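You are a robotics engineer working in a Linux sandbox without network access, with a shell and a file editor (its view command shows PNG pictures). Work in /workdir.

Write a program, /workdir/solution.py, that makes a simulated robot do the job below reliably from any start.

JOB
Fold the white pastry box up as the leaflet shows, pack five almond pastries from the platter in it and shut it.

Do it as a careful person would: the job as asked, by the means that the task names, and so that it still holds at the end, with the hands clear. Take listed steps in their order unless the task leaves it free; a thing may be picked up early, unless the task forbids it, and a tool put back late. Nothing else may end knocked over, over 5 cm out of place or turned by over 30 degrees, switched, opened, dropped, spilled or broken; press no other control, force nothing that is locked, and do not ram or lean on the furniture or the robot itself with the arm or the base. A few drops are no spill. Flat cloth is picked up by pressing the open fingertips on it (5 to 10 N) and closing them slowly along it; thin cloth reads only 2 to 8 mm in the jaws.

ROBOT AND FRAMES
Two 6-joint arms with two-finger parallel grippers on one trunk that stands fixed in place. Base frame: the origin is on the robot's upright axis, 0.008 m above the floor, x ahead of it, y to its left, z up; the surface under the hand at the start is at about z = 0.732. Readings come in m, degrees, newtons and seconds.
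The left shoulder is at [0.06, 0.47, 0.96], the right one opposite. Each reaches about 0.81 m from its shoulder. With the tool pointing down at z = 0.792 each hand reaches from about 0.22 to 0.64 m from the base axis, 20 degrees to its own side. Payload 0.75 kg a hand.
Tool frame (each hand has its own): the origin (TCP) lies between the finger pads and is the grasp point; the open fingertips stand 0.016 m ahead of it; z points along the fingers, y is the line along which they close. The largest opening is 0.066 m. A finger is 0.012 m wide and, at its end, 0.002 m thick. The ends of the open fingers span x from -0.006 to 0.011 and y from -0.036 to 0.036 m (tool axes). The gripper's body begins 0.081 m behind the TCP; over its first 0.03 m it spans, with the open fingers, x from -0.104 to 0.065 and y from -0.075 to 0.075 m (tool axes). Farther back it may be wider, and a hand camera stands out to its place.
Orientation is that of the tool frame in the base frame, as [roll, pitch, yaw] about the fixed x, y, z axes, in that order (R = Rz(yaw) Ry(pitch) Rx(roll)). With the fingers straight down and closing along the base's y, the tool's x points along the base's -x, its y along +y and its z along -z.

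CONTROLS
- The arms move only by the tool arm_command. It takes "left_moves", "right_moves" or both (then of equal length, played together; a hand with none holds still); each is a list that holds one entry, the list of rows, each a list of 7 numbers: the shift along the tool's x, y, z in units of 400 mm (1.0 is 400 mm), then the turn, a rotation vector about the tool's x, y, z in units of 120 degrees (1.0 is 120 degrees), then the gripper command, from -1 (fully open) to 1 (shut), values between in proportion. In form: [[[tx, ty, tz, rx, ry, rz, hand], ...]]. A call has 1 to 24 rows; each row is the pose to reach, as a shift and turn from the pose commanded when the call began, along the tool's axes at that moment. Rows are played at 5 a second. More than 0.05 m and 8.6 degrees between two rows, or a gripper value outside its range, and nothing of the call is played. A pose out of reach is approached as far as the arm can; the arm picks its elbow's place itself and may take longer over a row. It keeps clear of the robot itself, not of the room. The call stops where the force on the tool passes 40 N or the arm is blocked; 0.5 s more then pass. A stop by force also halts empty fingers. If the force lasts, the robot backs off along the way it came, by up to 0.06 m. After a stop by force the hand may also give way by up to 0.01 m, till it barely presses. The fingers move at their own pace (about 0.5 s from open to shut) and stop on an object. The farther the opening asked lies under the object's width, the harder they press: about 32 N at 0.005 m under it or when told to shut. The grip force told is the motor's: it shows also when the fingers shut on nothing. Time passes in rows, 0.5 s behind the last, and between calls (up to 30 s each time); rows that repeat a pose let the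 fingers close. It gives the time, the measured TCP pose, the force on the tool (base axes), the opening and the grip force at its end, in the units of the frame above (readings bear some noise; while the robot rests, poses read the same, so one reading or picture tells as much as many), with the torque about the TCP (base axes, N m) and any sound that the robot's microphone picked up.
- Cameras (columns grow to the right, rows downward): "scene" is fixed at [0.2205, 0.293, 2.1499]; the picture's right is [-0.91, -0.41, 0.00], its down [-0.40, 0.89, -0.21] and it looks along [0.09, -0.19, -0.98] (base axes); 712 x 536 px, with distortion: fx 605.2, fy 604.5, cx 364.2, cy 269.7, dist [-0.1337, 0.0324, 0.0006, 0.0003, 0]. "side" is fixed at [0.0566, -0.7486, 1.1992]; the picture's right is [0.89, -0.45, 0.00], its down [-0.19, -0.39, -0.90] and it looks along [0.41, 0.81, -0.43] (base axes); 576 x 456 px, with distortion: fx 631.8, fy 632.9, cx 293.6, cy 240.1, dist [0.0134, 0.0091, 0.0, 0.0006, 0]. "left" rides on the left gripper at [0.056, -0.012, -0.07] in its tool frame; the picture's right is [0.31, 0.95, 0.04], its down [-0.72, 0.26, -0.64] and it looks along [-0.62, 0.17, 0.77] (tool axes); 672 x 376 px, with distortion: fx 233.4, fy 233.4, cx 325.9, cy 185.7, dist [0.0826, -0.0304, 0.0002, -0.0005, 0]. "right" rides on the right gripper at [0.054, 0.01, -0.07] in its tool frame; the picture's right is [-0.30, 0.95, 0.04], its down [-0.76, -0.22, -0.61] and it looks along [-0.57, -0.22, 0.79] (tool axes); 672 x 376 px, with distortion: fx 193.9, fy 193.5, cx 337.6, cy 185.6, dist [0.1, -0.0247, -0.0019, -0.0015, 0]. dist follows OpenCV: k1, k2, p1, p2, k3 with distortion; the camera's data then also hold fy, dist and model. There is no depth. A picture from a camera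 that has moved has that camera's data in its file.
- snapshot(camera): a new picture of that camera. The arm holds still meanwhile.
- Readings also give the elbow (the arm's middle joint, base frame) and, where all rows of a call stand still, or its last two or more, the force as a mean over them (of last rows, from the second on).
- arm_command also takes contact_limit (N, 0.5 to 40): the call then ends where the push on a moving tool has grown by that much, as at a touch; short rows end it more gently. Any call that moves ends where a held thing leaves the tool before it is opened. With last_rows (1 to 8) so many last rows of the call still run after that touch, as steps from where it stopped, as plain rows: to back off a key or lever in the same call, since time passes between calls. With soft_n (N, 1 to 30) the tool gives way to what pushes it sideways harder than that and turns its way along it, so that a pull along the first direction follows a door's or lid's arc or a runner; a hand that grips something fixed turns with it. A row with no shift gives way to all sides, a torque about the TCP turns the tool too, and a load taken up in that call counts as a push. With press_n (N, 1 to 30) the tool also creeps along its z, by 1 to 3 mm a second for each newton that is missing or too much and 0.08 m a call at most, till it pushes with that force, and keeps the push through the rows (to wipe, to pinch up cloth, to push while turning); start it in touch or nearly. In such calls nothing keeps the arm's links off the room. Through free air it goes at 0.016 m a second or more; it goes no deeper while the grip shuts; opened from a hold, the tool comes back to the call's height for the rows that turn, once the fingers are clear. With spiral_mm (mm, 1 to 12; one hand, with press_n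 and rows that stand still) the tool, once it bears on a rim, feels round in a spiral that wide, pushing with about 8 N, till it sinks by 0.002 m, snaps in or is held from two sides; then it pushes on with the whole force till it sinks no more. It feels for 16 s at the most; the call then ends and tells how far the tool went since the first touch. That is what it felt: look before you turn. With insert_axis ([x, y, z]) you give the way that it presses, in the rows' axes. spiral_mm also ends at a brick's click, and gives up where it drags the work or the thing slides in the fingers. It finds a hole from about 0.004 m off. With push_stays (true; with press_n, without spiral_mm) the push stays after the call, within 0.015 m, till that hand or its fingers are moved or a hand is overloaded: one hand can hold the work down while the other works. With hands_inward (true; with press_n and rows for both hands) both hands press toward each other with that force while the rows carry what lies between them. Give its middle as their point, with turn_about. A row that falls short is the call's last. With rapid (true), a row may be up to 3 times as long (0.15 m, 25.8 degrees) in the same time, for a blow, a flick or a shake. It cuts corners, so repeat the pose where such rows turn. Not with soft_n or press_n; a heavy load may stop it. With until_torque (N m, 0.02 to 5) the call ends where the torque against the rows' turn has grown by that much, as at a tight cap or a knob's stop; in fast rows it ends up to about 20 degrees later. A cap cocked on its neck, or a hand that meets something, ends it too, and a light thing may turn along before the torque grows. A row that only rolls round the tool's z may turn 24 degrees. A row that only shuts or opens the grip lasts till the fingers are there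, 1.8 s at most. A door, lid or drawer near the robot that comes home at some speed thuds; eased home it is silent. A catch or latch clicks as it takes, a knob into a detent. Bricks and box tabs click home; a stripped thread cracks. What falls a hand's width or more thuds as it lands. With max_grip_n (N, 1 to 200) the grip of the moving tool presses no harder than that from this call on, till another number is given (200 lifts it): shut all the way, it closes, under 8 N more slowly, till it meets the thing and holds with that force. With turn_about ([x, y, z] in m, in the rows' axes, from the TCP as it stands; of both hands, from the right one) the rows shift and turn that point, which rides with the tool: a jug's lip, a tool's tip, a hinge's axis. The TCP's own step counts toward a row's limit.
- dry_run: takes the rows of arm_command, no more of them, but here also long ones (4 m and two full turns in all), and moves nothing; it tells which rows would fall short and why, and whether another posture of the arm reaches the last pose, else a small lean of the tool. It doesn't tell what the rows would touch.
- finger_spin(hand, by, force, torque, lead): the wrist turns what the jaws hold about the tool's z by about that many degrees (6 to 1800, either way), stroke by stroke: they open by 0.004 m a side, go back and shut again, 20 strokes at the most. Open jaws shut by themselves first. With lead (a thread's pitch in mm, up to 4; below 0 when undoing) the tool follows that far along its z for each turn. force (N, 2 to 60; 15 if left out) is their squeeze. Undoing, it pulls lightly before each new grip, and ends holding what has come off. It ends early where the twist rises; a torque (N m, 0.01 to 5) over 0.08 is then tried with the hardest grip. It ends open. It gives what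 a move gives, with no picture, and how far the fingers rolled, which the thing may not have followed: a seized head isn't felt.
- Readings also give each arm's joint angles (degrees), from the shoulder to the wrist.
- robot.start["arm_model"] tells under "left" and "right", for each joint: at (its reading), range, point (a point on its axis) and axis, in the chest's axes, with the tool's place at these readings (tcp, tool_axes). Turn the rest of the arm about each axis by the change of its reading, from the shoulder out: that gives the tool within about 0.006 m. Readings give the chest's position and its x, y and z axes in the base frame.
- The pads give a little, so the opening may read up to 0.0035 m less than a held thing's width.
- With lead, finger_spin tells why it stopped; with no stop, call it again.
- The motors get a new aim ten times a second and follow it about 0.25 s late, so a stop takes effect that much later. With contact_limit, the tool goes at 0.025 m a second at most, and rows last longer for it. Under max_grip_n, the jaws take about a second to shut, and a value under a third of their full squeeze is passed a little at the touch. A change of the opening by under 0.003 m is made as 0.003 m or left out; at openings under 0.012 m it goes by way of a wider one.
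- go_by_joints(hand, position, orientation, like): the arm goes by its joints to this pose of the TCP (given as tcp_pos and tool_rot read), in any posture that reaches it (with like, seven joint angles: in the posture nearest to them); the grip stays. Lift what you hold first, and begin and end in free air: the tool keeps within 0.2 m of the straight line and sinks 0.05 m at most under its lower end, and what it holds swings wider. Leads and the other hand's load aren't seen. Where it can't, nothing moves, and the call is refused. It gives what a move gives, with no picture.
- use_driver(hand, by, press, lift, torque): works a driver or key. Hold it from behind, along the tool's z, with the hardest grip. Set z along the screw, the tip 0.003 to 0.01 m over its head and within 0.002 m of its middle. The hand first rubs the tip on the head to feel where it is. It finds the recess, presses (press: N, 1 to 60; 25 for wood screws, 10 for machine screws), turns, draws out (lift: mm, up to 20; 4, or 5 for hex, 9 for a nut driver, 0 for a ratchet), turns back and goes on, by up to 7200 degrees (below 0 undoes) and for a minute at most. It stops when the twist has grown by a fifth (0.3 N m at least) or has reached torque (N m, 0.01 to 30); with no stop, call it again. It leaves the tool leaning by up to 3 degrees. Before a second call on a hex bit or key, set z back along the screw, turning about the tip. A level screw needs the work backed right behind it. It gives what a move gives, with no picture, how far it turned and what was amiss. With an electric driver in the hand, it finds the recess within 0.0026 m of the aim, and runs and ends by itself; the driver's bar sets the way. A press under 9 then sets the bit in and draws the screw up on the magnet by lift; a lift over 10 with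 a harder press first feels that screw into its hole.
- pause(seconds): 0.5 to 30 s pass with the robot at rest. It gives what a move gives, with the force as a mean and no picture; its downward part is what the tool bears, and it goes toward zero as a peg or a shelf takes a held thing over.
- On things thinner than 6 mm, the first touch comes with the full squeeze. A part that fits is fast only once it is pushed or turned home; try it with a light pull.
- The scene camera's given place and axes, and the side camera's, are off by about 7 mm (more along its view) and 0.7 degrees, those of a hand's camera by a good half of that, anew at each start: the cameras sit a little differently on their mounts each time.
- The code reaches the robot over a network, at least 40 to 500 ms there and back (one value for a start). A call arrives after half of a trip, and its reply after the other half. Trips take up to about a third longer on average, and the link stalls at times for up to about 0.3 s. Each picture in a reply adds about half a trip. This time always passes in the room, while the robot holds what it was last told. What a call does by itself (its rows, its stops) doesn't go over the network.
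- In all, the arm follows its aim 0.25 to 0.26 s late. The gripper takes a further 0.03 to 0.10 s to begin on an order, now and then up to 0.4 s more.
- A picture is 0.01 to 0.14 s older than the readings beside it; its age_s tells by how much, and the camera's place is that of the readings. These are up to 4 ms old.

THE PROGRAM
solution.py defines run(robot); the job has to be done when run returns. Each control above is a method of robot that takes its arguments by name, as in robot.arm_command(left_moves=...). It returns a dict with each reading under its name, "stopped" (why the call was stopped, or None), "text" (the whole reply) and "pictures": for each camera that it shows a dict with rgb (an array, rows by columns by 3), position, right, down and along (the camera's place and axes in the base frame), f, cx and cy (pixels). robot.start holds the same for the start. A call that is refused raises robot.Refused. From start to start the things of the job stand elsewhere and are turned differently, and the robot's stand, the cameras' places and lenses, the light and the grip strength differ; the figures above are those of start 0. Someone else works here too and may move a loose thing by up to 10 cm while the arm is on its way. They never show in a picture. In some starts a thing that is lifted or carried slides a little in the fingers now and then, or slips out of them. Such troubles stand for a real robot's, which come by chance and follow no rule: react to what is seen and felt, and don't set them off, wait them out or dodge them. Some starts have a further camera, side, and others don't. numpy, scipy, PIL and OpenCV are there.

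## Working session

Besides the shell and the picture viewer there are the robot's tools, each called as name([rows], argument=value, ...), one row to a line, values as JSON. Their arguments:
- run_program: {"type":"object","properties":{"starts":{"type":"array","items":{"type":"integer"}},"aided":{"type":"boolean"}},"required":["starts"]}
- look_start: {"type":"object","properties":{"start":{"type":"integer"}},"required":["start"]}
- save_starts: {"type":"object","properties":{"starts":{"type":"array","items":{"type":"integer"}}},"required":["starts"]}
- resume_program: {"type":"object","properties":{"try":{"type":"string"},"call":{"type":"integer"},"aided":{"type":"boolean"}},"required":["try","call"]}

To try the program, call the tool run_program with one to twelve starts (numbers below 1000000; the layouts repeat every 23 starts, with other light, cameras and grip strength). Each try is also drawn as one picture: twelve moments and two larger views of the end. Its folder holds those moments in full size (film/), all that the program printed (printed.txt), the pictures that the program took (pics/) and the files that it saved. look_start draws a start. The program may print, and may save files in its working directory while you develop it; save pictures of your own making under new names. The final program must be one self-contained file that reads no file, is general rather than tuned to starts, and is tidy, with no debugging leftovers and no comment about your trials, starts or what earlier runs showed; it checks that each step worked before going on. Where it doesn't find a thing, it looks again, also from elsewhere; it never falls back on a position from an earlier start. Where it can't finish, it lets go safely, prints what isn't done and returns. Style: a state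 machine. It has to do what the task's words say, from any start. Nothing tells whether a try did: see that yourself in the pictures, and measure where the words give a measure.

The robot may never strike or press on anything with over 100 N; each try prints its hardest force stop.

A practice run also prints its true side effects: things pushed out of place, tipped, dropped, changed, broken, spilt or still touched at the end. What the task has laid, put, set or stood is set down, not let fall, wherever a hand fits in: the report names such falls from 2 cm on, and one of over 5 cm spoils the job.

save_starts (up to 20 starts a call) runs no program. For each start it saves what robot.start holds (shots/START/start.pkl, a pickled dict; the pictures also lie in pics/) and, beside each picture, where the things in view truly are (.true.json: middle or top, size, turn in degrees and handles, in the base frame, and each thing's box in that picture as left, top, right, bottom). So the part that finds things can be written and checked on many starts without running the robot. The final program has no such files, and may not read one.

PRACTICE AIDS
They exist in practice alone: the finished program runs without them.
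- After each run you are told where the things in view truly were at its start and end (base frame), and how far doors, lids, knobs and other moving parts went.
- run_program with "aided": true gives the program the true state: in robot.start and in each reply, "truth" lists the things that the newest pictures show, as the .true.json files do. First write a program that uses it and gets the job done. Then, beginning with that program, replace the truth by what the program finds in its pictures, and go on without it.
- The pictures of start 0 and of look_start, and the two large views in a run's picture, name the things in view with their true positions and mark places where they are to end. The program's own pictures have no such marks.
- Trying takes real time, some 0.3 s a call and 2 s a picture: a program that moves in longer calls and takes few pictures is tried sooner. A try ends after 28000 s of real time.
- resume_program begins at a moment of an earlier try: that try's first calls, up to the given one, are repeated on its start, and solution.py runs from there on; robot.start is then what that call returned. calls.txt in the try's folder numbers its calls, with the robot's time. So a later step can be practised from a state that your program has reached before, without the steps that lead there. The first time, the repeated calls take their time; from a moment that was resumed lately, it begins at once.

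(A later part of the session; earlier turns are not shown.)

run_program(starts=[2], aided=true)

```text
start 2: the program ran to its end; ended at 21 s after 15 calls; force stops 0; side effects: none; picture: runs/002_start2/film.png
truly, at the start (base frame, m): white pastry box middle [0.411, 0.2, 0.741], turned 0.0 degrees; almond pastry middle [0.442, -0.242, 0.756], turned -24.0 degrees; white pastry box inside top [0.411, 0.201, 0.743], turned 0.0 degrees; almond pastry middle [0.414, -0.311, 0.756], turned 137.0 degrees; almond pastry middle [0.486, -0.195, 0.756], turned -28.0 degrees; almond pastry middle [0.548, -0.107, 0.756], turned -23.0 degrees; almond pastry middle [0.532, -0.158, 0.756], turned 157.0 degrees; white pastry box left front ear middle [0.274, 0.083, 0.741], turned to -0.0 degrees (shut 90.0, open 0.0); white pastry box front wall middle [0.41, 0.083, 0.741], turned to -0.0 degrees (shut 90.0, open 0.0); white pastry box wall top middle [0.41, 0.055, 0.741], turned to -0.0 degrees (shut 90.0, open 0.0); white pastry box left side middle [0.275, 0.201, 0.741], turned to 0.0 degrees (shut 90.0, open 0.0); white pastry box inner wall middle [0.41, 0.028, 0.741], turned to -0.0 degrees (shut 90.0, open 0.0); platter middle [0.49, -0.202, 0.745], turned 145.0 degrees; white pastry box left back ear middle [0.276, 0.316, 0.741], turned to 0.0 degrees (shut 90.0, open 0.0); white pastry box back wall middle [0.412, 0.316, 0.741], turned to -0.0 degrees (shut 90.0, open 0.0); white pastry box right front ear middle [0.546, 0.081, 0.741], turned to -0.0 degrees (shut 90.0, open 0.0)
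truly, at the end (base frame, m): white pastry box middle [0.411, 0.2, 0.741], turned 0.0 degrees; almond pastry middle [0.442, -0.242, 0.756], turned -24.0 degrees; white pastry box inside top [0.411, 0.201, 0.743], turned 0.0 degrees; almond pastry middle [0.414, -0.311, 0.756], turned 137.0 degrees; almond pastry middle [0.486, -0.195, 0.756], turned -28.0 degrees; almond pastry middle [0.548, -0.107, 0.756], turned -23.0 degrees; almond pastry middle [0.532, -0.158, 0.756], turned 157.0 degrees; white pastry box back wall middle [0.412, 0.316, 0.741], turned to -0.0 degrees (shut 90.0, open 0.0); white pastry box front wall middle [0.41, 0.083, 0.741], turned to -0.0 degrees (shut 90.0, open 0.0); white pastry box right side middle [0.547, 0.198, 0.741], turned to 0.0 degrees (shut 90.0, open 0.0); white pastry box wall top middle [0.41, 0.055, 0.741], turned to -0.0 degrees (shut 90.0, open 0.0); white pastry box left side middle [0.275, 0.201, 0.741], turned to 0.0 degrees (shut 90.0, open 0.0); white pastry box right back ear middle [0.548, 0.314, 0.741], turned to 0.0 degrees (shut 90.0, open 0.0); white pastry box right front ear middle [0.546, 0.081, 0.741], turned to -0.0 degrees (shut 90.0, open 0.0); white pastry box inner wall middle [0.41, 0.028, 0.741], turned to -0.0 degrees (shut 90.0, open 0.0); white pastry box left back ear middle [0.276, 0.316, 0.741], turned to 0.0 degrees (shut 90.0, open 0.0)
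truly, parts that move: white pastry box left front ear turns from 90 (shut) to 0 (open) degrees: -0 at the start, -0 to -0 on the way, -0 at the end; white pastry box front wall turns from 90 (shut) to 0 (open) degrees: -0 at the start, -0 to -0 on the way, -0 at the end; white pastry box wall top turns from 90 (shut) to 0 (open) degrees: -0 at the start, -0 to -0 on the way, -0 at the end; white pastry box left side turns from 90 (shut) to 0 (open) degrees: 0 at the start, 0 to 0 on the way, 0 at the end; white pastry box inner wall turns from 90 (shut) to 0 (open) degrees: -0 at the start, -0 to -0 on the way, -0 at the end; white pastry box left back ear turns from 90 (shut) to 0 (open) degrees: 0 at the start, 0 to 0 on the way, 0 at the end; white pastry box back wall turns from 90 (shut) to 0 (open) degrees: -0 at the start, -0 to -0 on the way, -0 at the end; white pastry box right front ear turns from 90 (shut) to 0 (open) degrees: -0 at the start, -0 to -0 on the way, -0 at the end
[-177.7, 69.5, -177.7]
left_ft_force: [-8.6, 6.8, 1.8]
left_torque: [-0.17, 0.18, -0.17]
left_finger_gap: 0.066
left_finger_force: 0.1
left_joint angles: [31.8, 19.0, 0.0, 101.6, -101.9, 30.2, 116.8]
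left_elbow: [0.191, 0.3889, 1.2239]
right_tcp_pos: [0.3607, -0.2123, 1.0291]
right_tool_rot: [-179.6, -0.4, -180.0]
right_ft_force: [1.8, 1.5, 2.3]
right_torque: [0.0, 0.11, 0.03]
right_finger_gap: 0.066
right_finger_force: 0.1
right_joint angles: [40.6, 7.6, 0.0, 86.4, -0.1, 86.6, 40.6]
right_elbow: [0.1349, -0.4058, 1.2488]
left joints allow a turn about the tool's z of: [290.0, -60.0]
chest position: [0.0, 0.0, 0.9601]
chest axes: [[1.0, 0.0, 0.0], [0.0, 1.0, 0.0], [0.0, 0.0, 1.0]]
['stopped', 'text', 'time_s', 'left_tcp_pos', 'left_tool_rot', 'left_ft_force', 'left_torque', 'left_finger_gap', 'left_finger_force', 'left_joint angles', 'left_elbow', 'right_tcp_pos', 'right_tool_rot', 'right_ft_force', 'right_torque', 'right_finger_gap', 'right_finger_force', 'right_joint angles', 'right_elbow', "left joints allow a turn about the tool's z of", 'chest position', 'chest axes', 'truth', 'pictures'] []
GO left [0.42 0.2  0.9 ] [180.   0. 180.]
time_s: 19.1
left_tcp_pos: [0.4213, 0.2012, 0.9046]
left_tool_rot: [-179.5, 0.6, -179.9]
left_ft_force: [-9.0, 7.4, -1.8]
left_torque: [-0.06, -0.25, 0.01]
left_finger_gap: 0.0
left_finger_force: 17.9
left_joint angles: [36.6, 22.3, 0.0, 89.4, 0.1, 67.6, 36.7]
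left_elbow: [0.195, 0.369, 1.215]
right_tcp_pos: [0.3607, -0.2122, 1.0291]
right_tool_rot: [-179.6, -0.4, -180.0]
right_ft_force: [1.8, 1.9, 1.2]
right_torque: [0.04, 0.13, 0.01]
right_finger_gap: 0.066
right_finger_force: 0.1
right_joint angles: [40.6, 7.6, 0.0, 86.4, -0.1, 86.6, 40.6]
right_elbow: [0.1349, -0.4058, 1.2488]
left joints allow a turn about the tool's z of: [210.0, -130.0]
chest position: [0.0, 0.0, 0.9601]
chest axes: [[1.0, 0.0, 0.0], [0.0, 1.0, 0.0], [0.0, 0.0, 1.0]]
['stopped', 'text', 'time_s', 'left_tcp_pos', 'left_tool_rot', 'left_ft_force', 'left_torque', 'left_finger_gap', 'left_finger_force', 'left_joint angles', 'left_elbow', 'right_tcp_pos', 'right_tool_rot', 'right_ft_force', 'right_torque', 'right_finger_gap', 'right_finger_force', 'right_joint angles', 'right_elbow', "left joints allow a turn about the tool's z of", 'chest position', 'chest axes', 'truth', 'pictures'] []
left hand would fall short: row 2 (row 2: joint 2 at its end (1 is at the shoulder); short by 0.589 m and 0.0 degrees; no clear posture reaches the last pose from here)
```

```bash
cd /workdir && ls -R runs/002_start2 && grep "^{" runs/002_start2/printed.txt | grep box; cat runs/002_start2/calls.txt; grep -A4 "^GO" runs/002_start2/printed.txt
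```

```text
runs/002_start2:
calls.txt
film
film.png
pics
printed.txt
solution.py

runs/002_start2/film:
00_0s.png
01_0s.png
02_6s.png
03_6s.png
04_6s.png
05_6s.png
06_12s.png
07_12s.png
08_19s.png
09_19s.png
10_21s.png
11_21s.png

runs/002_start2/pics:
000_left.json
000_left.png
000_right.json
000_right.png
000_scene.json
000_scene.png
000_side.json
000_side.png
004_scene.json
004_scene.png
005_side.json
005_side.png
009_left.json
009_left.png
011_left.json
011_left.png
013_left.json
013_left.png
016_left.json
016_left.png
017_side.json
017_side.png
{'name': 'white pastry box', 'centre': [0.411, 0.2, 0.741], 'size': [0.223, 0.183, 0.003], 'yaw': 0.0, 'tilt': 0, 'foot_top_z': [0.74, 0.743]}
{'name': 'white pastry box inside', 'top': [0.411, 0.201, 0.743], 'size': [0.196, 0.146], 'yaw': 0.0}
{'name': 'white pastry box inner wall', 'centre': [0.41, 0.028, 0.741], 'handles': [[0.409, 0.012, 0.741]], 'moves': 'turns', 'axis': [-1.0, 0.01, 0.0], 'pivot': [0.41, 0.052, 0.741], 'now': -0.0, 'shut_open': [90.0, 0.0]}
{'name': 'white pastry box wall top', 'centre': [0.41, 0.055, 0.741], 'moves': 'turns', 'axis': [-1.0, 0.01, 0.0], 'pivot': [0.41, 0.059, 0.741], 'now': -0.0, 'shut_open': [90.0, 0.0]}
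{'name': 'white pastry box front wall', 'centre': [0.41, 0.083, 0.741], 'moves': 'turns', 'axis': [-1.0, 0.01, 0.0], 'pivot': [0.41, 0.108, 0.741], 'now': -0.0, 'shut_open': [90.0, 0.0]}
{'name': 'white pastry box left front ear', 'centre': [0.274, 0.083, 0.741], 'handles': [[0.284, 0.06, 0.741]], 'moves': 'turns', 'axis': [-1.0, 0.01, 0.0], 'pivot': [0.273, 0.112, 0.741], 'now': -0.0, 'shut_open': [90.0, 0.0]}
{'name': 'white pastry box right front ear', 'centre': [0.546, 0.081, 0.741], 'handles': [[0.541, 0.058, 0.741]], 'moves': 'turns', 'axis': [-1.0, 0.01, 0.0], 'pivot': [0.547, 0.11, 0.741], 'now': -0.0, 'shut_open': [90.0, 0.0]}
1 2.6 s arm_command
2 5.5 s arm_command
3 6.0 s snapshot
4 6.5 s snapshot
5 9.5 s arm_command
6 11.6 s arm_command
7 11.9 s snapshot
8 13.9 s arm_command
9 14.3 s snapshot
10 15.9 s arm_command
11 16.2 s snapshot
12 19.1 s arm_command
13 19.5 s snapshot
14 20.0 s snapshot
15 20.5 s dry_run
GO left [0.3  0.45 1.05] [180.   0. 180.]
time_s: 2.6
left_tcp_pos: [0.3011, 0.4483, 1.0477]
left_tool_rot: [-179.4, -0.3, -179.9]
left_ft_force: [9.0, -0.9, 2.6]
--
GO left [0.12 0.8  1.05] [180.   0. 180.]
time_s: 5.5
left_tcp_pos: [0.1201, 0.7947, 1.0388]
left_tool_rot: [-178.0, 0.7, 180.0]
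left_ft_force: [-1.4, -9.4, -3.8]
--
GO left [0.3  0.45 1.05] [180.   0. 180.]
time_s: 9.5
left_tcp_pos: [0.2955, 0.4522, 1.0492]
left_tool_rot: [-178.7, 0.0, -179.8]
left_ft_force: [-7.1, 0.5, -3.7]
--
GO left [0.45 0.3  0.95] [180.  20. 180.]
time_s: 11.6
left_tcp_pos: [0.4453, 0.3027, 0.9522]
left_tool_rot: [-179.5, 19.5, -179.5]
left_ft_force: [-6.9, 5.3, 0.2]
--
GO left [0.55 0.3  0.98] [180.  55. 180.]
time_s: 13.9
left_tcp_pos: [0.5491, 0.2991, 0.9875]
left_tool_rot: [-177.7, 55.2, -177.6]
left_ft_force: [1.0, -1.2, 3.8]
--
GO left [0.6  0.25 1.  ] [180.  70. 180.]
time_s: 15.9
left_tcp_pos: [0.5973, 0.2522, 1.0019]
left_tool_rot: [-177.7, 69.5, -177.7]
left_ft_force: [-8.6, 6.8, 1.8]
--
GO left [0.42 0.2  0.9 ] [180.   0. 180.]
time_s: 19.1
left_tcp_pos: [0.4213, 0.2012, 0.9046]
left_tool_rot: [-179.5, 0.6, -179.9]
left_ft_force: [-9.0, 7.4, -1.8]
```

View /workdir/runs/002_start2/film.png

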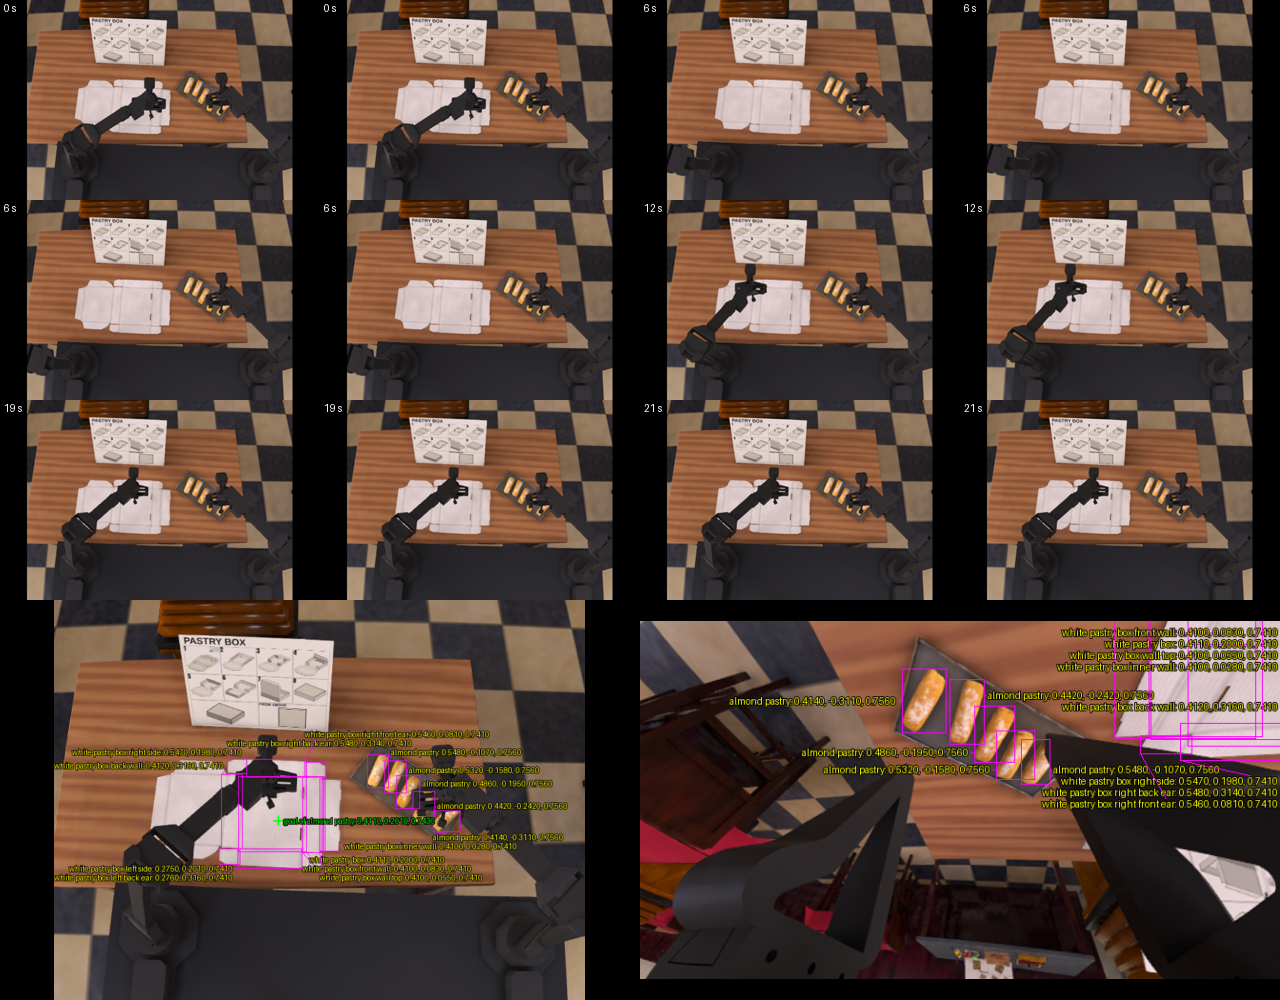

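```bash
cd /workdir && mkdir -p tools && cat > tools/u.py <<'EOF'
import numpy as np, cv2, json
def load(path):
    c=json.load(open(path+'.json')); c['rgb']=cv2.imread(path+'.png')[:,:,::-1].copy(); return c
def project(c,P):
    P=np.asarray(P,float); d=P-np.array(c['position'])
    z=d@np.array(c['along']); x=d@np.array(c['right'])/z; y=d@np.array(c['down'])/z
    k1,k2,p1,p2,k3=c['dist']; r=x*x+y*y; q=1+k1*r+k2*r*r+k3*r**3
    return np.stack([c['f']*(x*q+2*p1*x*y+p2*(r+2*x*x))+c['cx'], c['fy']*(y*q+p1*(r+2*y*y)+2*p2*x*y)+c['cy']],-1)
def ortho(c,ctr,yaw,xr,yr,res):
    # rows: -x (far at top), cols: -y
    xs=np.arange(xr[1],xr[0],-res); ys=np.arange(yr[1],yr[0],-res)
    X,Y=np.meshgrid(xs,ys,indexing='ij'); a=np.radians(yaw)
    P=np.stack([ctr[0]+X*np.cos(a)-Y*np.sin(a),ctr[1]+X*np.sin(a)+Y*np.cos(a),ctr[2]+0*X],-1)
    uv=project(c,P).astype(np.float32)
    return cv2.remap(c['rgb'],uv[...,0],uv[...,1],cv2.INTER_CUBIC)
EOF
python3 -c "
import sys; sys.path.insert(0,'tools')
from u import *
c=load('runs/002_start2/pics/004_scene')
o=ortho(c,[0.411,0.2,0.742],0,(-0.2,0.2),(-0.25,0.45),0.0005)
cv2.imwrite('pics/a.png',o[:,:,::-1])
ims=[cv2.resize(cv2.rotate(cv2.imread(f'runs/002_start2/pics/{n}_left.png'),cv2.ROTATE_180),None,fx=2,fy=2,interpolation=cv2.INTER_CUBIC) for n in ['011','013']]
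cv2.imwrite('pics/b.png',np.vstack(ims))
"
```

```text
(no output)
```

View /workdir/pics/a.png

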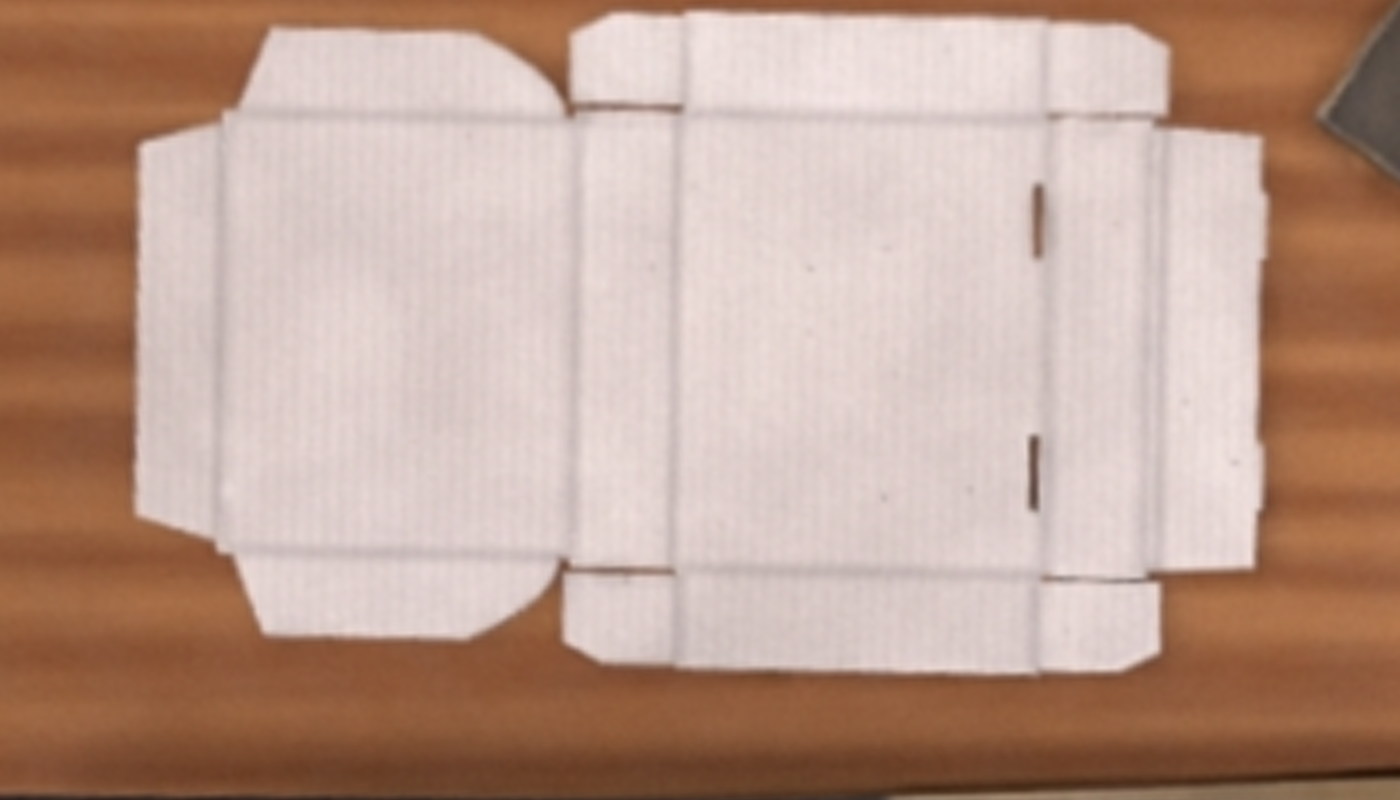

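View /workdir/pics/b.png

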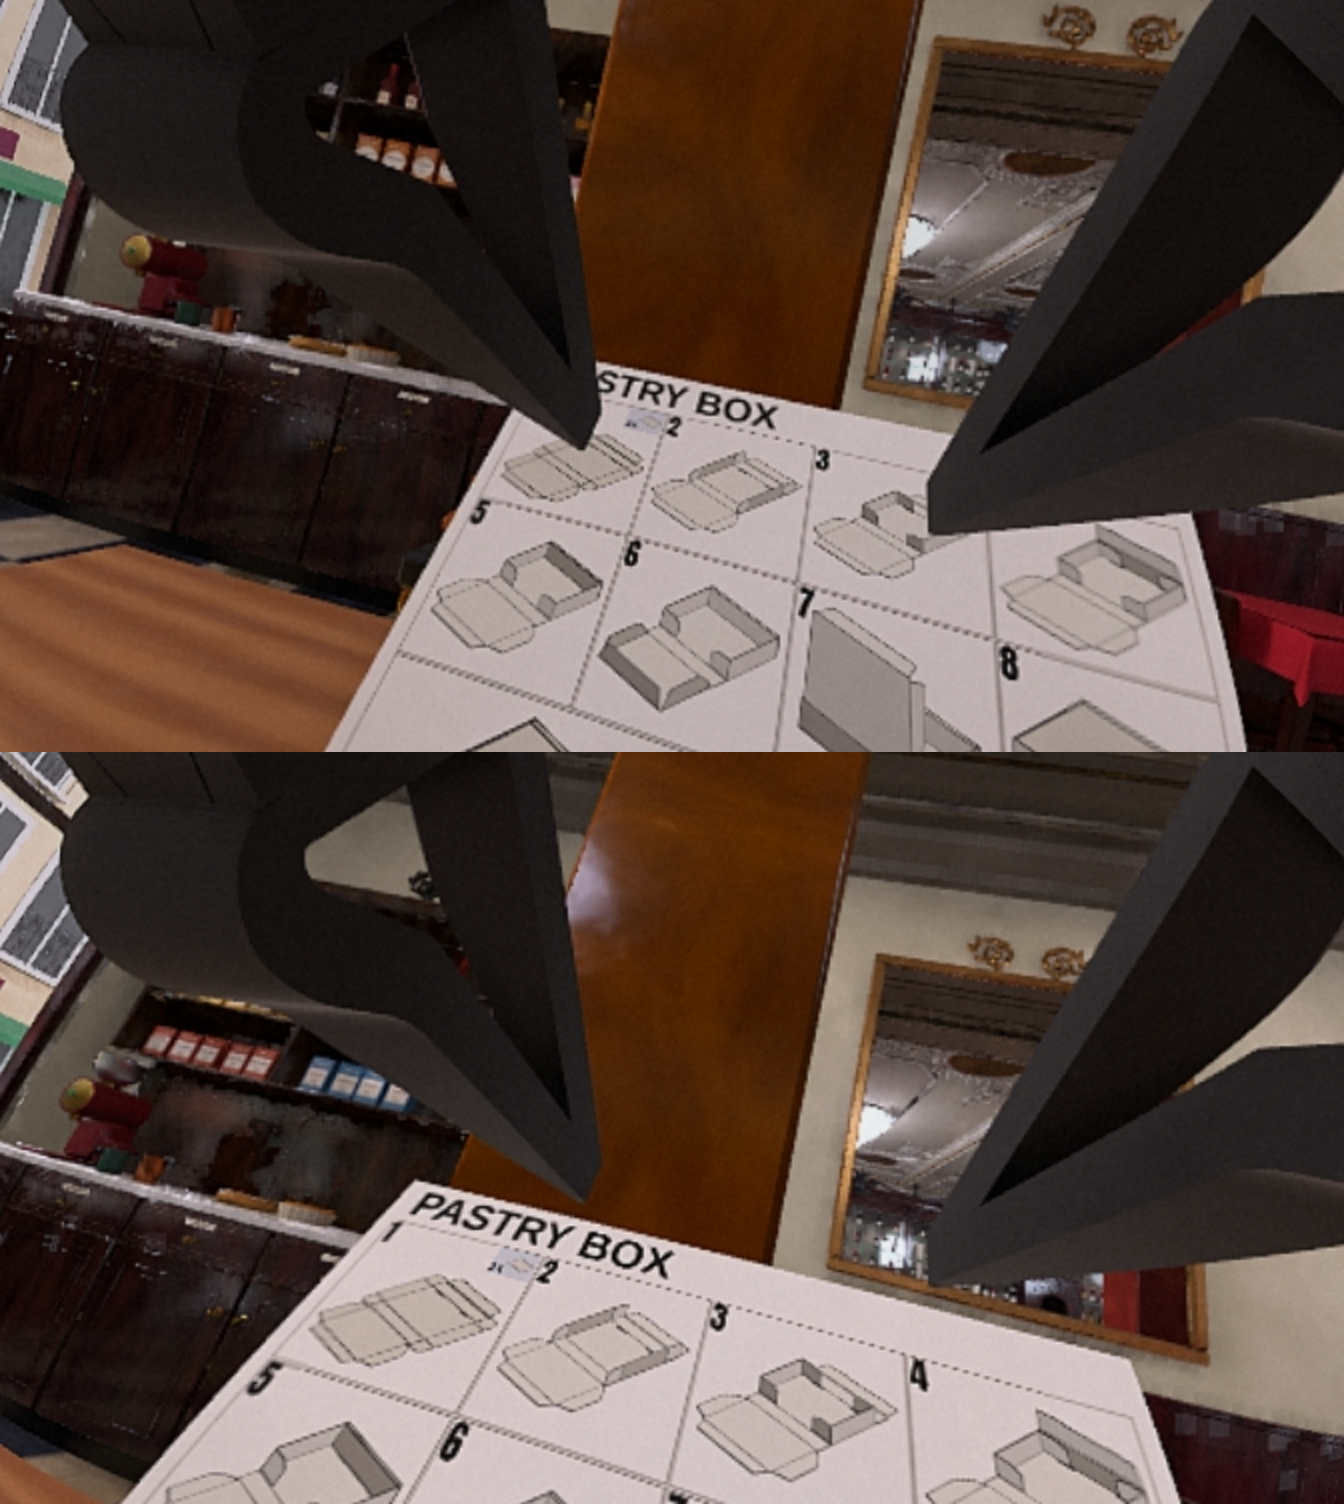

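```bash
cd /workdir && mkdir -p src exp
cat > src/base.py <<'EOF'
import numpy as np
import cv2
from scipy import ndimage, optimize
from scipy.spatial.transform import Rotation

HANDS = ("left", "right")
TIP = 0.016
OPEN = 0.066
UP = np.array([0.0, 0.0, 1.0])
DOWN = np.diag([-1.0, 1.0, -1.0])


def vec(*a):
    return np.array(a, float)


def unit(v):
    return v / np.linalg.norm(v)


def turn(axis, degrees):
    return Rotation.from_rotvec(unit(np.asarray(axis, float)) * np.radians(degrees)).as_matrix()


def rotvec(R):
    return Rotation.from_matrix(R).as_rotvec(degrees=True)


def frame(R=np.eye(3), p=(0, 0, 0)):
    T = np.eye(4)
    T[:3, :3], T[:3, 3] = R, p
    return T


def inv(T):
    return frame(T[:3, :3].T, -T[:3, :3].T @ T[:3, 3])


def apply(T, P):
    return np.asarray(P, float) @ T[:3, :3].T + T[:3, 3]


def about(point, axis, degrees):
    R = turn(axis, degrees)
    return frame(R, np.asarray(point) - R @ np.asarray(point))


def shift(*p):
    return frame(p=np.ravel(p))


def blend(A, B, t):
    R = A[:3, :3] @ Rotation.from_rotvec(t * rotvec(A[:3, :3].T @ B[:3, :3]), degrees=True).as_matrix()
    return frame(R, (1 - t) * A[:3, 3] + t * B[:3, 3])


def tool_axes(z, y):
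    z = unit(np.asarray(z, float))
    y = unit(y - z * np.dot(y, z))
    return np.column_stack([np.cross(y, z), y, z])
EOF
cat > src/dev.py <<'EOF'
import pickle, json, time
np.set_printoptions(precision=4, suppress=True, linewidth=160)

class Dev:
    """poses are fingertip frames (TCP shifted by TIP)"""
    def __init__(s, robot, cmd=None):
        s.r = robot; s.o = robot.start
        s.cmd = {h: s.read(h) for h in HANDS}
        s.gap = {h: s.o[h + '_finger_gap'] for h in HANDS}
        s.log = []; s.T = {}
        s.upd(s.o)
    def read(s, h, o=None):
        o = o or s.o
        return frame(Rotation.from_euler('xyz', o[h + '_tool_rot'], degrees=True).as_matrix(), o[h + '_tcp_pos']) @ shift(0, 0, TIP)
    def upd(s, o):
        if 'left_tcp_pos' in o: s.o = o
        s.now = {}
        for t in o.get('truth') or []:
            if 'box' in t['name']:
                s.T[t['name'][17:]] = t; s.now[t['name'][17:]] = t
    def box(s):
        t = s.T['']
        return frame(turn(UP, t['yaw']), [t['centre'][0], t['centre'][1], t['centre'][2] - 0.0015])
    def play(s, paths, tag='', quiet=False, **kw):
        """paths: hand -> list of (T, gap)"""
        n = max(len(p) for p in paths.values())
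        for i in range(0, n, 24):
            a = {}
            for h, p in paths.items():
                p = p + [p[-1]] * (n - len(p))
                C = inv(s.cmd[h] @ shift(0, 0, -TIP)); rows = []
                for T, g in p[i:i + 24]:
                    D = C @ T @ shift(0, 0, -TIP)
                    rows.append([float(x) for x in [*(D[:3, 3] / 0.4), *(rotvec(D[:3, :3]) / 120), np.clip(1 - 2 * g / OPEN, -1, 1)]])
                a[h + '_moves'] = [rows]; s.cmd[h] = T; s.gap[h] = g
            s.upd(s.r.arm_command(**a, **kw))
            if s.o['stopped']: break
        s.log.append(dict(tag=tag, cmd={h: s.cmd[h].copy() for h in HANDS}, o={k: v for k, v in s.o.items() if k != 'pictures'}))
        if not quiet or s.o['stopped']:
            for h in paths: s.say(h, tag)
        return s.o
    def say(s, h, tag):
        o = s.o; R = s.read(h); C = s.cmd[h]
        extra = [l for l in o['text'].split('\n') if not l.startswith(('time_s', 'left_', 'right_', 'chest', 'left joints', 'right joints'))]
        b = s.now.get('')
        print(f"{o['time_s']:6.1f} {tag:10s} {h[0]} at{(R[:3,3]*1000).round(1)} lag{((R[:3,3]-C[:3,3])*1000).round(1)} {rotvec(R[:3,:3]@C[:3,:3].T).round(1)} F{o[h+'_ft_force']} g{o[h+'_finger_gap']*1000:.1f}/{o[h+'_finger_force']}",
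              (b['centre'], b['yaw'], b['tilt']) if b else '', {''.join(w[0] for w in k.split()): t['now'] for k, t in s.now.items() if abs(t.get('now', 0)) > 0.4}, o['stopped'] or '', *extra)
    def line(s, h, T, g=None, step=0.04, deg=8, start=None):
        A, g0 = start or (s.cmd[h], s.gap[h]); g = g0 if g is None else g
        n = max(1, int(np.ceil(np.linalg.norm(T[:3, 3] - A[:3, 3]) / step)), int(np.ceil(np.linalg.norm(rotvec(A[:3, :3].T @ T[:3, :3])) / deg)))
        return [(blend(A, T, k / n), g0 + (g - g0) * k / n) for k in range(1, n + 1)]
    def go(s, h, T, g=None, tag='', step=0.04, deg=8, **kw):
        return s.play({h: s.line(h, T, g, step, deg)}, tag, **kw)
    def joints(s, h, T, tag='joints', like=None):
        C = T @ shift(0, 0, -TIP); kw = {} if like is None else dict(like=like)
        s.upd(s.r.go_by_joints(hand=h, position=C[:3, 3].tolist(), orientation=Rotation.from_matrix(C[:3, :3]).as_euler('xyz', degrees=True).tolist(), **kw))
        s.cmd[h] = T; s.say(h, tag)
    def snap(s, cam, tag=''):
        o = s.r.snapshot(camera=cam); s.upd(o)
        s.log.append(dict(tag=tag, cam=cam, pic=o['pictures'][cam], cmd={h: s.cmd[h].copy() for h in HANDS}, truth=o.get('truth'), o={k: v for k, v in s.o.items() if k != 'pictures'}))
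        return o['pictures'][cam]
    def save(s):
        pickle.dump(s.log, open('log.pkl', 'wb'))
EOF
cat > tools/mk.sh <<'EOF'
#!/bin/bash
cd /workdir; cat "$@" > solution.py; python3 -m py_compile solution.py && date
EOF
chmod +x tools/mk.sh
cat > exp/e1.py <<'EOF'
def run(robot):
    d=Dev(robot); B=d.box(); print(B)
    h='left'
    d.joints(h,B@frame(DOWN,[0,0,0.2]))
    d.snap(h)
    rng=np.random.default_rng(0)
    for yaw,tilt,p in [(0,(0,20),(-0.05,0,0.2)),(0,(0,25),(-0.1,0.2,0.2)),(0,(0,0),(-0.1,0.25,0.1)),(45,(0,0),(0,0.15,0.1)),(90,(0,0),(0.0,0.15,0.1)),(90,(0,0),(0.12,0,0.06)),(90,(0,30),(0.1,0,0.06)),(90,(0,-30),(0.12,0,0.06)),(90,(0,0),(-0.12,0,0.06)),(90,(0,30),(-0.12,0,0.06)),(90,(-20,0),(0,-0.12,0.15)),(0,(0,0),(-0.05,-0.15,0.06)),(0,(30,0),(-0.05,-0.1,0.06)),(0,(-30,0),(-0.05,-0.15,0.06)),(-45,(0,0),(0,-0.05,0.08)),(-90,(0,0),(0,-0.05,0.08)),(-90,(0,0),(0.12,0.02,0.05)),(-90,(0,0),(-0.12,0.02,0.05)),(-90,(20,0),(0,0.3,0.15)),(-150,(0,0),(0.1,0.2,0.1))]:
        R=turn([1,0,0],tilt[0])@turn([0,1,0],tilt[1])@turn(UP,yaw)@DOWN
        d.go(h,B@frame(R,p),tag='view'); d.snap(h)
    d.go(h,B@frame(turn(UP,-90)@DOWN,(0,0,0.05)),0.03); d.snap(h)
    d.go(h,B@frame(turn(UP,-90)@DOWN,(0,0,0.03)),0.0); d.snap(h); d.snap('side')
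    for z in [0.02,0.015,0.01,0.005,0,-0.005,-0.01,-0.015,-0.02,-0.025,-0.02,-0.015,-0.01,-0.005,0,0.005,0.01,0.015,0.02,0.03]:
        d.go(h,B@frame(turn(UP,-90)@DOWN,(0,0,z)),0.0,tag=f'z{z}')
        if d.o['stopped']: break
        if z in(-0.005,-0.025): d.snap(h)
    d.save()
EOF
tools/mk.sh src/base.py src/dev.py exp/e1.py
```

```text
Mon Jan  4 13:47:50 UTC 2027
```

run_program(starts=[2], aided=true)

```text
start 2: the program ran to its end; ended at 68 s after 53 calls; force stops 1, the hardest at 40 N; side effects: the hand isn't clear of pillow box; picture: runs/003_start2/film.png
truly, at the start (base frame, m): white pastry box middle [0.411, 0.2, 0.741], turned 0.0 degrees; almond pastry middle [0.442, -0.242, 0.756], turned -24.0 degrees; white pastry box inside top [0.411, 0.201, 0.743], turned 0.0 degrees; almond pastry middle [0.414, -0.311, 0.756], turned 137.0 degrees; almond pastry middle [0.486, -0.195, 0.756], turned -28.0 degrees; almond pastry middle [0.548, -0.107, 0.756], turned -23.0 degrees; almond pastry middle [0.532, -0.158, 0.756], turned 157.0 degrees; white pastry box left front ear middle [0.274, 0.083, 0.741], turned to -0.0 degrees (shut 90.0, open 0.0); white pastry box front wall middle [0.41, 0.083, 0.741], turned to -0.0 degrees (shut 90.0, open 0.0); white pastry box wall top middle [0.41, 0.055, 0.741], turned to -0.0 degrees (shut 90.0, open 0.0); white pastry box left side middle [0.275, 0.201, 0.741], turned to 0.0 degrees (shut 90.0, open 0.0); white pastry box inner wall middle [0.41, 0.028, 0.741], turned to -0.0 degrees (shut 90.0, open 0.0); platter middle [0.49, -0.202, 0.745], turned 145.0 degrees; white pastry box left back ear middle [0.276, 0.316, 0.741], turned to 0.0 degrees (shut 90.0, open 0.0);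 white pastry box back wall middle [0.412, 0.316, 0.741], turned to -0.0 degrees (shut 90.0, open 0.0); white pastry box right front ear middle [0.546, 0.081, 0.741], turned to -0.0 degrees (shut 90.0, open 0.0)
truly, at the end (base frame, m): white pastry box middle [0.421, 0.191, 0.741], turned 0.0 degrees; almond pastry middle [0.442, -0.242, 0.756], turned -24.0 degrees; white pastry box inside top [0.421, 0.192, 0.743], turned 0.0 degrees; almond pastry middle [0.414, -0.311, 0.756], turned 137.0 degrees; almond pastry middle [0.486, -0.195, 0.756], turned -28.0 degrees; almond pastry middle [0.548, -0.107, 0.756], turned -23.0 degrees; almond pastry middle [0.532, -0.158, 0.756], turned 157.0 degrees; white pastry box back wall middle [0.421, 0.307, 0.741], turned to -0.0 degrees (shut 90.0, open 0.0); white pastry box front wall middle [0.422, 0.074, 0.741], turned to 0.0 degrees (shut 90.0, open 0.0); white pastry box right side middle [0.558, 0.191, 0.741], turned to 0.0 degrees (shut 90.0, open 0.0); white pastry box left side middle [0.285, 0.19, 0.741], turned to 0.0 degrees (shut 90.0, open 0.0); white pastry box wall top middle [0.422, 0.046, 0.741], turned to 0.0 degrees (shut 90.0, open 0.0); white pastry box right back ear middle [0.557, 0.307, 0.741], turned to 0.0 degrees (shut 90.0, open 0.0); white pastry box inner wall middle [0.422, 0.019, 0.741], turned to -0.0 degrees (shut 90.0, open 0.0); white pastry box left back ear middle [0.285, 0.306, 0.741], turned to 0.0 degrees (shut 90.0, open 0.0); white pastry box right front ear middle [0.558, 0.074, 0.741], turned to 0.0 degrees (shut 90.0, open 0.0)
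truly, parts that move: white pastry box left front ear turns from 90 (shut) to 0 (open) degrees: -0 at the start, -0 to -0 on the way, 0 at the end; white pastry box front wall turns from 90 (shut) to 0 (open) degrees: -0 at the start, -0 to -0 on the way, 0 at the end; white pastry box wall top turns from 90 (shut) to 0 (open) degrees: -0 at the start, -0 to -0 on the way, 0 at the end; white pastry box left side turns from 90 (shut) to 0 (open) degrees: 0 at the start, 0 to 0 on the way, 0 at the end; white pastry box inner wall turns from 90 (shut) to 0 (open) degrees: -0 at the start, -0 to -0 on the way, -0 at the end; white pastry box left back ear turns from 90 (shut) to 0 (open) degrees: 0 at the start, 0 to 0 on the way, 0 at the end; white pastry box back wall turns from 90 (shut) to 0 (open) degrees: -0 at the start, -0 to -0 on the way, -0 at the end; white pastry box right front ear turns from 90 (shut) to 0 (open) degrees: -0 at the start, -0 to -0 on the way, 0 at the end
lag[  0.1   5.2 -36.9] [ 1.7 -5.7 -0.2] F[5.8, -5.9, -4.6] g66.0/0.1 ([0.412, 0.194, 0.741], 0.0, 0) {} 
  41.0 view       l at[404.8 157.1 784.3] lag[ -6.2   7.1 -35.2] [ 1.8 -4.9  0.5] F[0.1, -0.1, -6.4] g66.0/0.1 ([0.412, 0.197, 0.741], 0.0, 0) {} 
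  43.6 view       l at[405.1 157.6 784.8] lag[ -5.9   7.6 -34.7] [ 1.9 -4.9  0.3] F[1.6, -1.9, -4.6] g66.0/0.1 ([0.412, 0.197, 0.741], 0.0, 0) {} 
  45.8 view       l at[530.3 222.  786.2] lag[-0.7  2.  -3.3] [ 0.4 -6.4  0.2] F[-12.7, 6.8, 2.1] g66.0/0.1 ([0.412, 0.197, 0.741], 0.0, 0) {} 
  48.7 view       l at[294.3 226.3 751.1] lag[  3.3   6.3 -38.4] [ 1.5 -5.7  0.2] F[6.6, -6.9, -6.8] g66.0/0.0 ([0.412, 0.197, 0.741], 0.0, 0) {} 
  51.9 view       l at[398.3 499.1 863. ] lag[-12.7  -0.9 -26.5] [-0.1 -5.1  0.2] F[-0.2, 0.1, -7.3] g66.0/0.1 ([0.412, 0.197, 0.741], 0.0, 0) {} 
  55.0 view       l at[505.4 403.6 834.7] lag[-5.6  3.6 -4.8] [ 0.2 -6.5  0.5] F[-10.8, 2.2, 0.5] g66.0/0.0 ([0.412, 0.197, 0.741], 0.0, 0) {} 
  58.1            l at[413.  205.6 773.7] lag[  2.    5.6 -15.8] [ 0.5 -6.4 -0.2] F[-7.5, 5.3, 3.8] g30.2/0.1 ([0.412, 0.197, 0.741], 0.0, 0) {} 
  59.7            l at[413.7 203.4 754.4] lag[  2.7   3.4 -15.1] [ 0.7 -6.  -0.3] F[-7.8, 6.7, 3.7] g0.0/17.0 ([0.412, 0.197, 0.741], 0.0, 0) {} 
  62.0 z0.02      l at[414.3 202.8 744.2] lag[  3.3   2.8 -15.3] [ 0.7 -6.  -0.4] F[-6.8, 5.2, 4.5] g0.0/17.3 ([0.412, 0.197, 0.741], 0.0, 0) {} 
  63.0 z0.015     l at[416.  201.7 742.9] lag[  5.    1.7 -11.6] [ 0.4 -6.3 -0.4] F[-9.8, 6.5, 12.2] g0.0/16.8 ([0.413, 0.196, 0.741], 0.0, 0) {} 
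  64.1 z0.01      l at[417.7 200.7 743.1] lag[ 6.7  0.7 -6.4] [ 0.2 -6.7 -0.4] F[-12.0, 7.7, 19.5] g0.0/17.1 ([0.415, 0.195, 0.741], 0.0, 0) {} 
  65.3 z0.005     l at[420.  199.4 743. ] lag[ 9.  -0.6 -1.5] [-0.1 -7.1 -0.4] F[-12.9, 8.6, 25.4] g0.0/16.7 ([0.417, 0.194, 0.741], 0.0, 0) {} 
  66.4 z0         l at[422.8 198.  743. ] lag[11.8 -2.   3.5] [-0.5 -7.6 -0.2] F[-17.5, 11.5, 33.3] g0.0/17.2 ([0.42, 0.192, 0.741], 0.0, 0) {} 
  68.0 z-0.005    l at[427.4 196.3 744. ] lag[16.4 -3.7  9.5] [-1.1 -8.4 -0. ] F[2.6, -1.5, -1.4] g0.0/0.0 ([0.421, 0.191, 0.741], 0.0, 0) {} stopped in row 1 (left hand): the force on the tool passed its limit at 40 N (the readings are from after the stop); the commanded pose is now the measured one stops so far: 1, the hardest at 40 N stopped in row 1 (left hand): the force on the tool passed its limit at 40 N (the readings are from after the stop); the commanded pose is now the measured one
```

```bash
cd /workdir && ls runs/*/ | tail; cut -c1-130 runs/003_start2/printed.txt | head -34
```

```text
solution.py

runs/003_start2/:
calls.txt
film
film.png
log.pkl
pics
printed.txt
solution.py
[[1.     0.     0.     0.411 ]
 [0.     1.     0.     0.2   ]
 [0.     0.     1.     0.7395]
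 [0.     0.     0.     1.    ]]
   1.3 joints     l at[409.3 198.4 938.8] lag[-1.7 -1.6 -0.7] [0.2 0.2 0.2] F[1.3, -0.7, 4.1] g66.0/0.1 ([0.411, 0.2, 0.741], 0.0,
   3.4 view       l at[359.3 201.2 934.9] lag[-1.7  1.2 -4.6] [ 0.5  0.  -0.2] F[-11.7, 6.3, -2.6] g66.0/0.0 ([0.411, 0.2, 0.741],
   6.2 view       l at[310.1 398.3 930.7] lag[-0.9 -1.7 -8.8] [0.2 1.5 0.2] F[10.1, -3.1, -1.1] g66.0/0.1 ([0.411, 0.2, 0.741], 0.
   8.4 view       l at[307.8 449.  834.2] lag[-3.2 -1.  -5.3] [-0.1  2.   0.1] F[8.0, -1.4, -3.3] g66.0/0.0 ([0.411, 0.2, 0.741], 
  10.9 view       l at[406.2 352.8 835.5] lag[-4.8  2.8 -4. ] [ 0.1  0.4 -0.1] F[-8.3, 3.7, -0.1] g66.0/0.1 ([0.411, 0.2, 0.741], 
  13.6 view       l at[407.8 351.9 835.7] lag[-3.2  1.9 -3.8] [ 0.3  0.7 -0.2] F[-9.1, 3.6, 0.6] g66.0/0.1 ([0.411, 0.2, 0.741], 0
  16.1 view       l at[527.3 205.4 793.6] lag[-3.7  5.4 -5.9] [0.4 0.8 0. ] F[-12.7, 8.0, 0.3] g66.0/0.1 ([0.411, 0.2, 0.741], 0.0
  18.3 view       l at[511.7 200.8 792.8] lag[ 0.7  0.8 -6.7] [ 0.3 -6.6 -0.3] F[-18.7, 8.4, 1.8] g66.0/0.0 ([0.411, 0.2, 0.741], 
  21.4 view       l at[528.7 207.1 777.6] lag[ -2.3   7.1 -21.9] [ 1.5 -4.4  0.8] F[9.0, -6.6, -6.1] g66.0/0.0 ([0.411, 0.2, 0.741
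  24.0 view       l at[295.7 205.4 760.2] lag[  4.7   5.4 -39.3] [ 1.6 -6.2 -0.1] F[5.4, -6.7, -6.6] g66.0/0.1 ([0.411, 0.2, 0.741
  26.4 view       l at[293.4 203.2 769.4] lag[  2.4   3.2 -30.1] [ 0.2 -7.4 -0.2] F[-7.5, 5.4, 2.1] g66.0/0.0 ([0.411, 0.2, 0.741]
  28.8 view       l at[397.4  88.6 850. ] lag[-13.6   8.6 -39.5] [ 2.3 -4.3 -0. ] F[1.1, -1.7, -5.2] g66.0/0.1 ([0.411, 0.2, 0.741
  32.7 view       l at[363.4  55.1 775.1] lag[  2.4   5.1 -24.4] [ 0.7 -6.5  0.5] F[-3.7, 7.1, 2.5] g66.0/0.2 ([0.411, 0.2, 0.741]
  34.9 view       l at[364.  103.1 775.6] lag[  3.    3.1 -23.9] [-0.  -6.5 -0.1] F[-8.0, 14.3, 2.7] g66.0/0.1 ([0.411, 0.2, 0.741
  38.1 view       l at[361.1  55.2 762.6] lag[  0.1   5.2 -36.9] [ 1.7 -5.7 -0.2] F[5.8, -5.9, -4.6] g66.0/0.1 ([0.412, 0.194, 0.7
  41.0 view       l at[404.8 157.1 784.3] lag[ -6.2   7.1 -35.2] [ 1.8 -4.9  0.5] F[0.1, -0.1, -6.4] g66.0/0.1 ([0.412, 0.197, 0.7
  43.6 view       l at[405.1 157.6 784.8] lag[ -5.9   7.6 -34.7] [ 1.9 -4.9  0.3] F[1.6, -1.9, -4.6] g66.0/0.1 ([0.412, 0.197, 0.7
  45.8 view       l at[530.3 222.  786.2] lag[-0.7  2.  -3.3] [ 0.4 -6.4  0.2] F[-12.7, 6.8, 2.1] g66.0/0.1 ([0.412, 0.197, 0.741]
  48.7 view       l at[294.3 226.3 751.1] lag[  3.3   6.3 -38.4] [ 1.5 -5.7  0.2] F[6.6, -6.9, -6.8] g66.0/0.0 ([0.412, 0.197, 0.7
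  51.9 view       l at[398.3 499.1 863. ] lag[-12.7  -0.9 -26.5] [-0.1 -5.1  0.2] F[-0.2, 0.1, -7.3] g66.0/0.1 ([0.412, 0.197, 0.7
  55.0 view       l at[505.4 403.6 834.7] lag[-5.6  3.6 -4.8] [ 0.2 -6.5  0.5] F[-10.8, 2.2, 0.5] g66.0/0.0 ([0.412, 0.197, 0.741]
  58.1            l at[413.  205.6 773.7] lag[  2.    5.6 -15.8] [ 0.5 -6.4 -0.2] F[-7.5, 5.3, 3.8] g30.2/0.1 ([0.412, 0.197, 0.74
  59.7            l at[413.7 203.4 754.4] lag[  2.7   3.4 -15.1] [ 0.7 -6.  -0.3] F[-7.8, 6.7, 3.7] g0.0/17.0 ([0.412, 0.197, 0.74
  62.0 z0.02      l at[414.3 202.8 744.2] lag[  3.3   2.8 -15.3] [ 0.7 -6.  -0.4] F[-6.8, 5.2, 4.5] g0.0/17.3 ([0.412, 0.197, 0.74
  63.0 z0.015     l at[416.  201.7 742.9] lag[  5.    1.7 -11.6] [ 0.4 -6.3 -0.4] F[-9.8, 6.5, 12.2] g0.0/16.8 ([0.413, 0.196, 0.7
  64.1 z0.01      l at[417.7 200.7 743.1] lag[ 6.7  0.7 -6.4] [ 0.2 -6.7 -0.4] F[-12.0, 7.7, 19.5] g0.0/17.1 ([0.415, 0.195, 0.741
  65.3 z0.005     l at[420.  199.4 743. ] lag[ 9.  -0.6 -1.5] [-0.1 -7.1 -0.4] F[-12.9, 8.6, 25.4] g0.0/16.7 ([0.417, 0.194, 0.741
  66.4 z0         l at[422.8 198.  743. ] lag[11.8 -2.   3.5] [-0.5 -7.6 -0.2] F[-17.5, 11.5, 33.3] g0.0/17.2 ([0.42, 0.192, 0.741
  68.0 z-0.005    l at[427.4 196.3 744. ] lag[16.4 -3.7  9.5] [-1.1 -8.4 -0. ] F[2.6, -1.5, -1.4] g0.0/0.0 ([0.421, 0.191, 0.741],
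```

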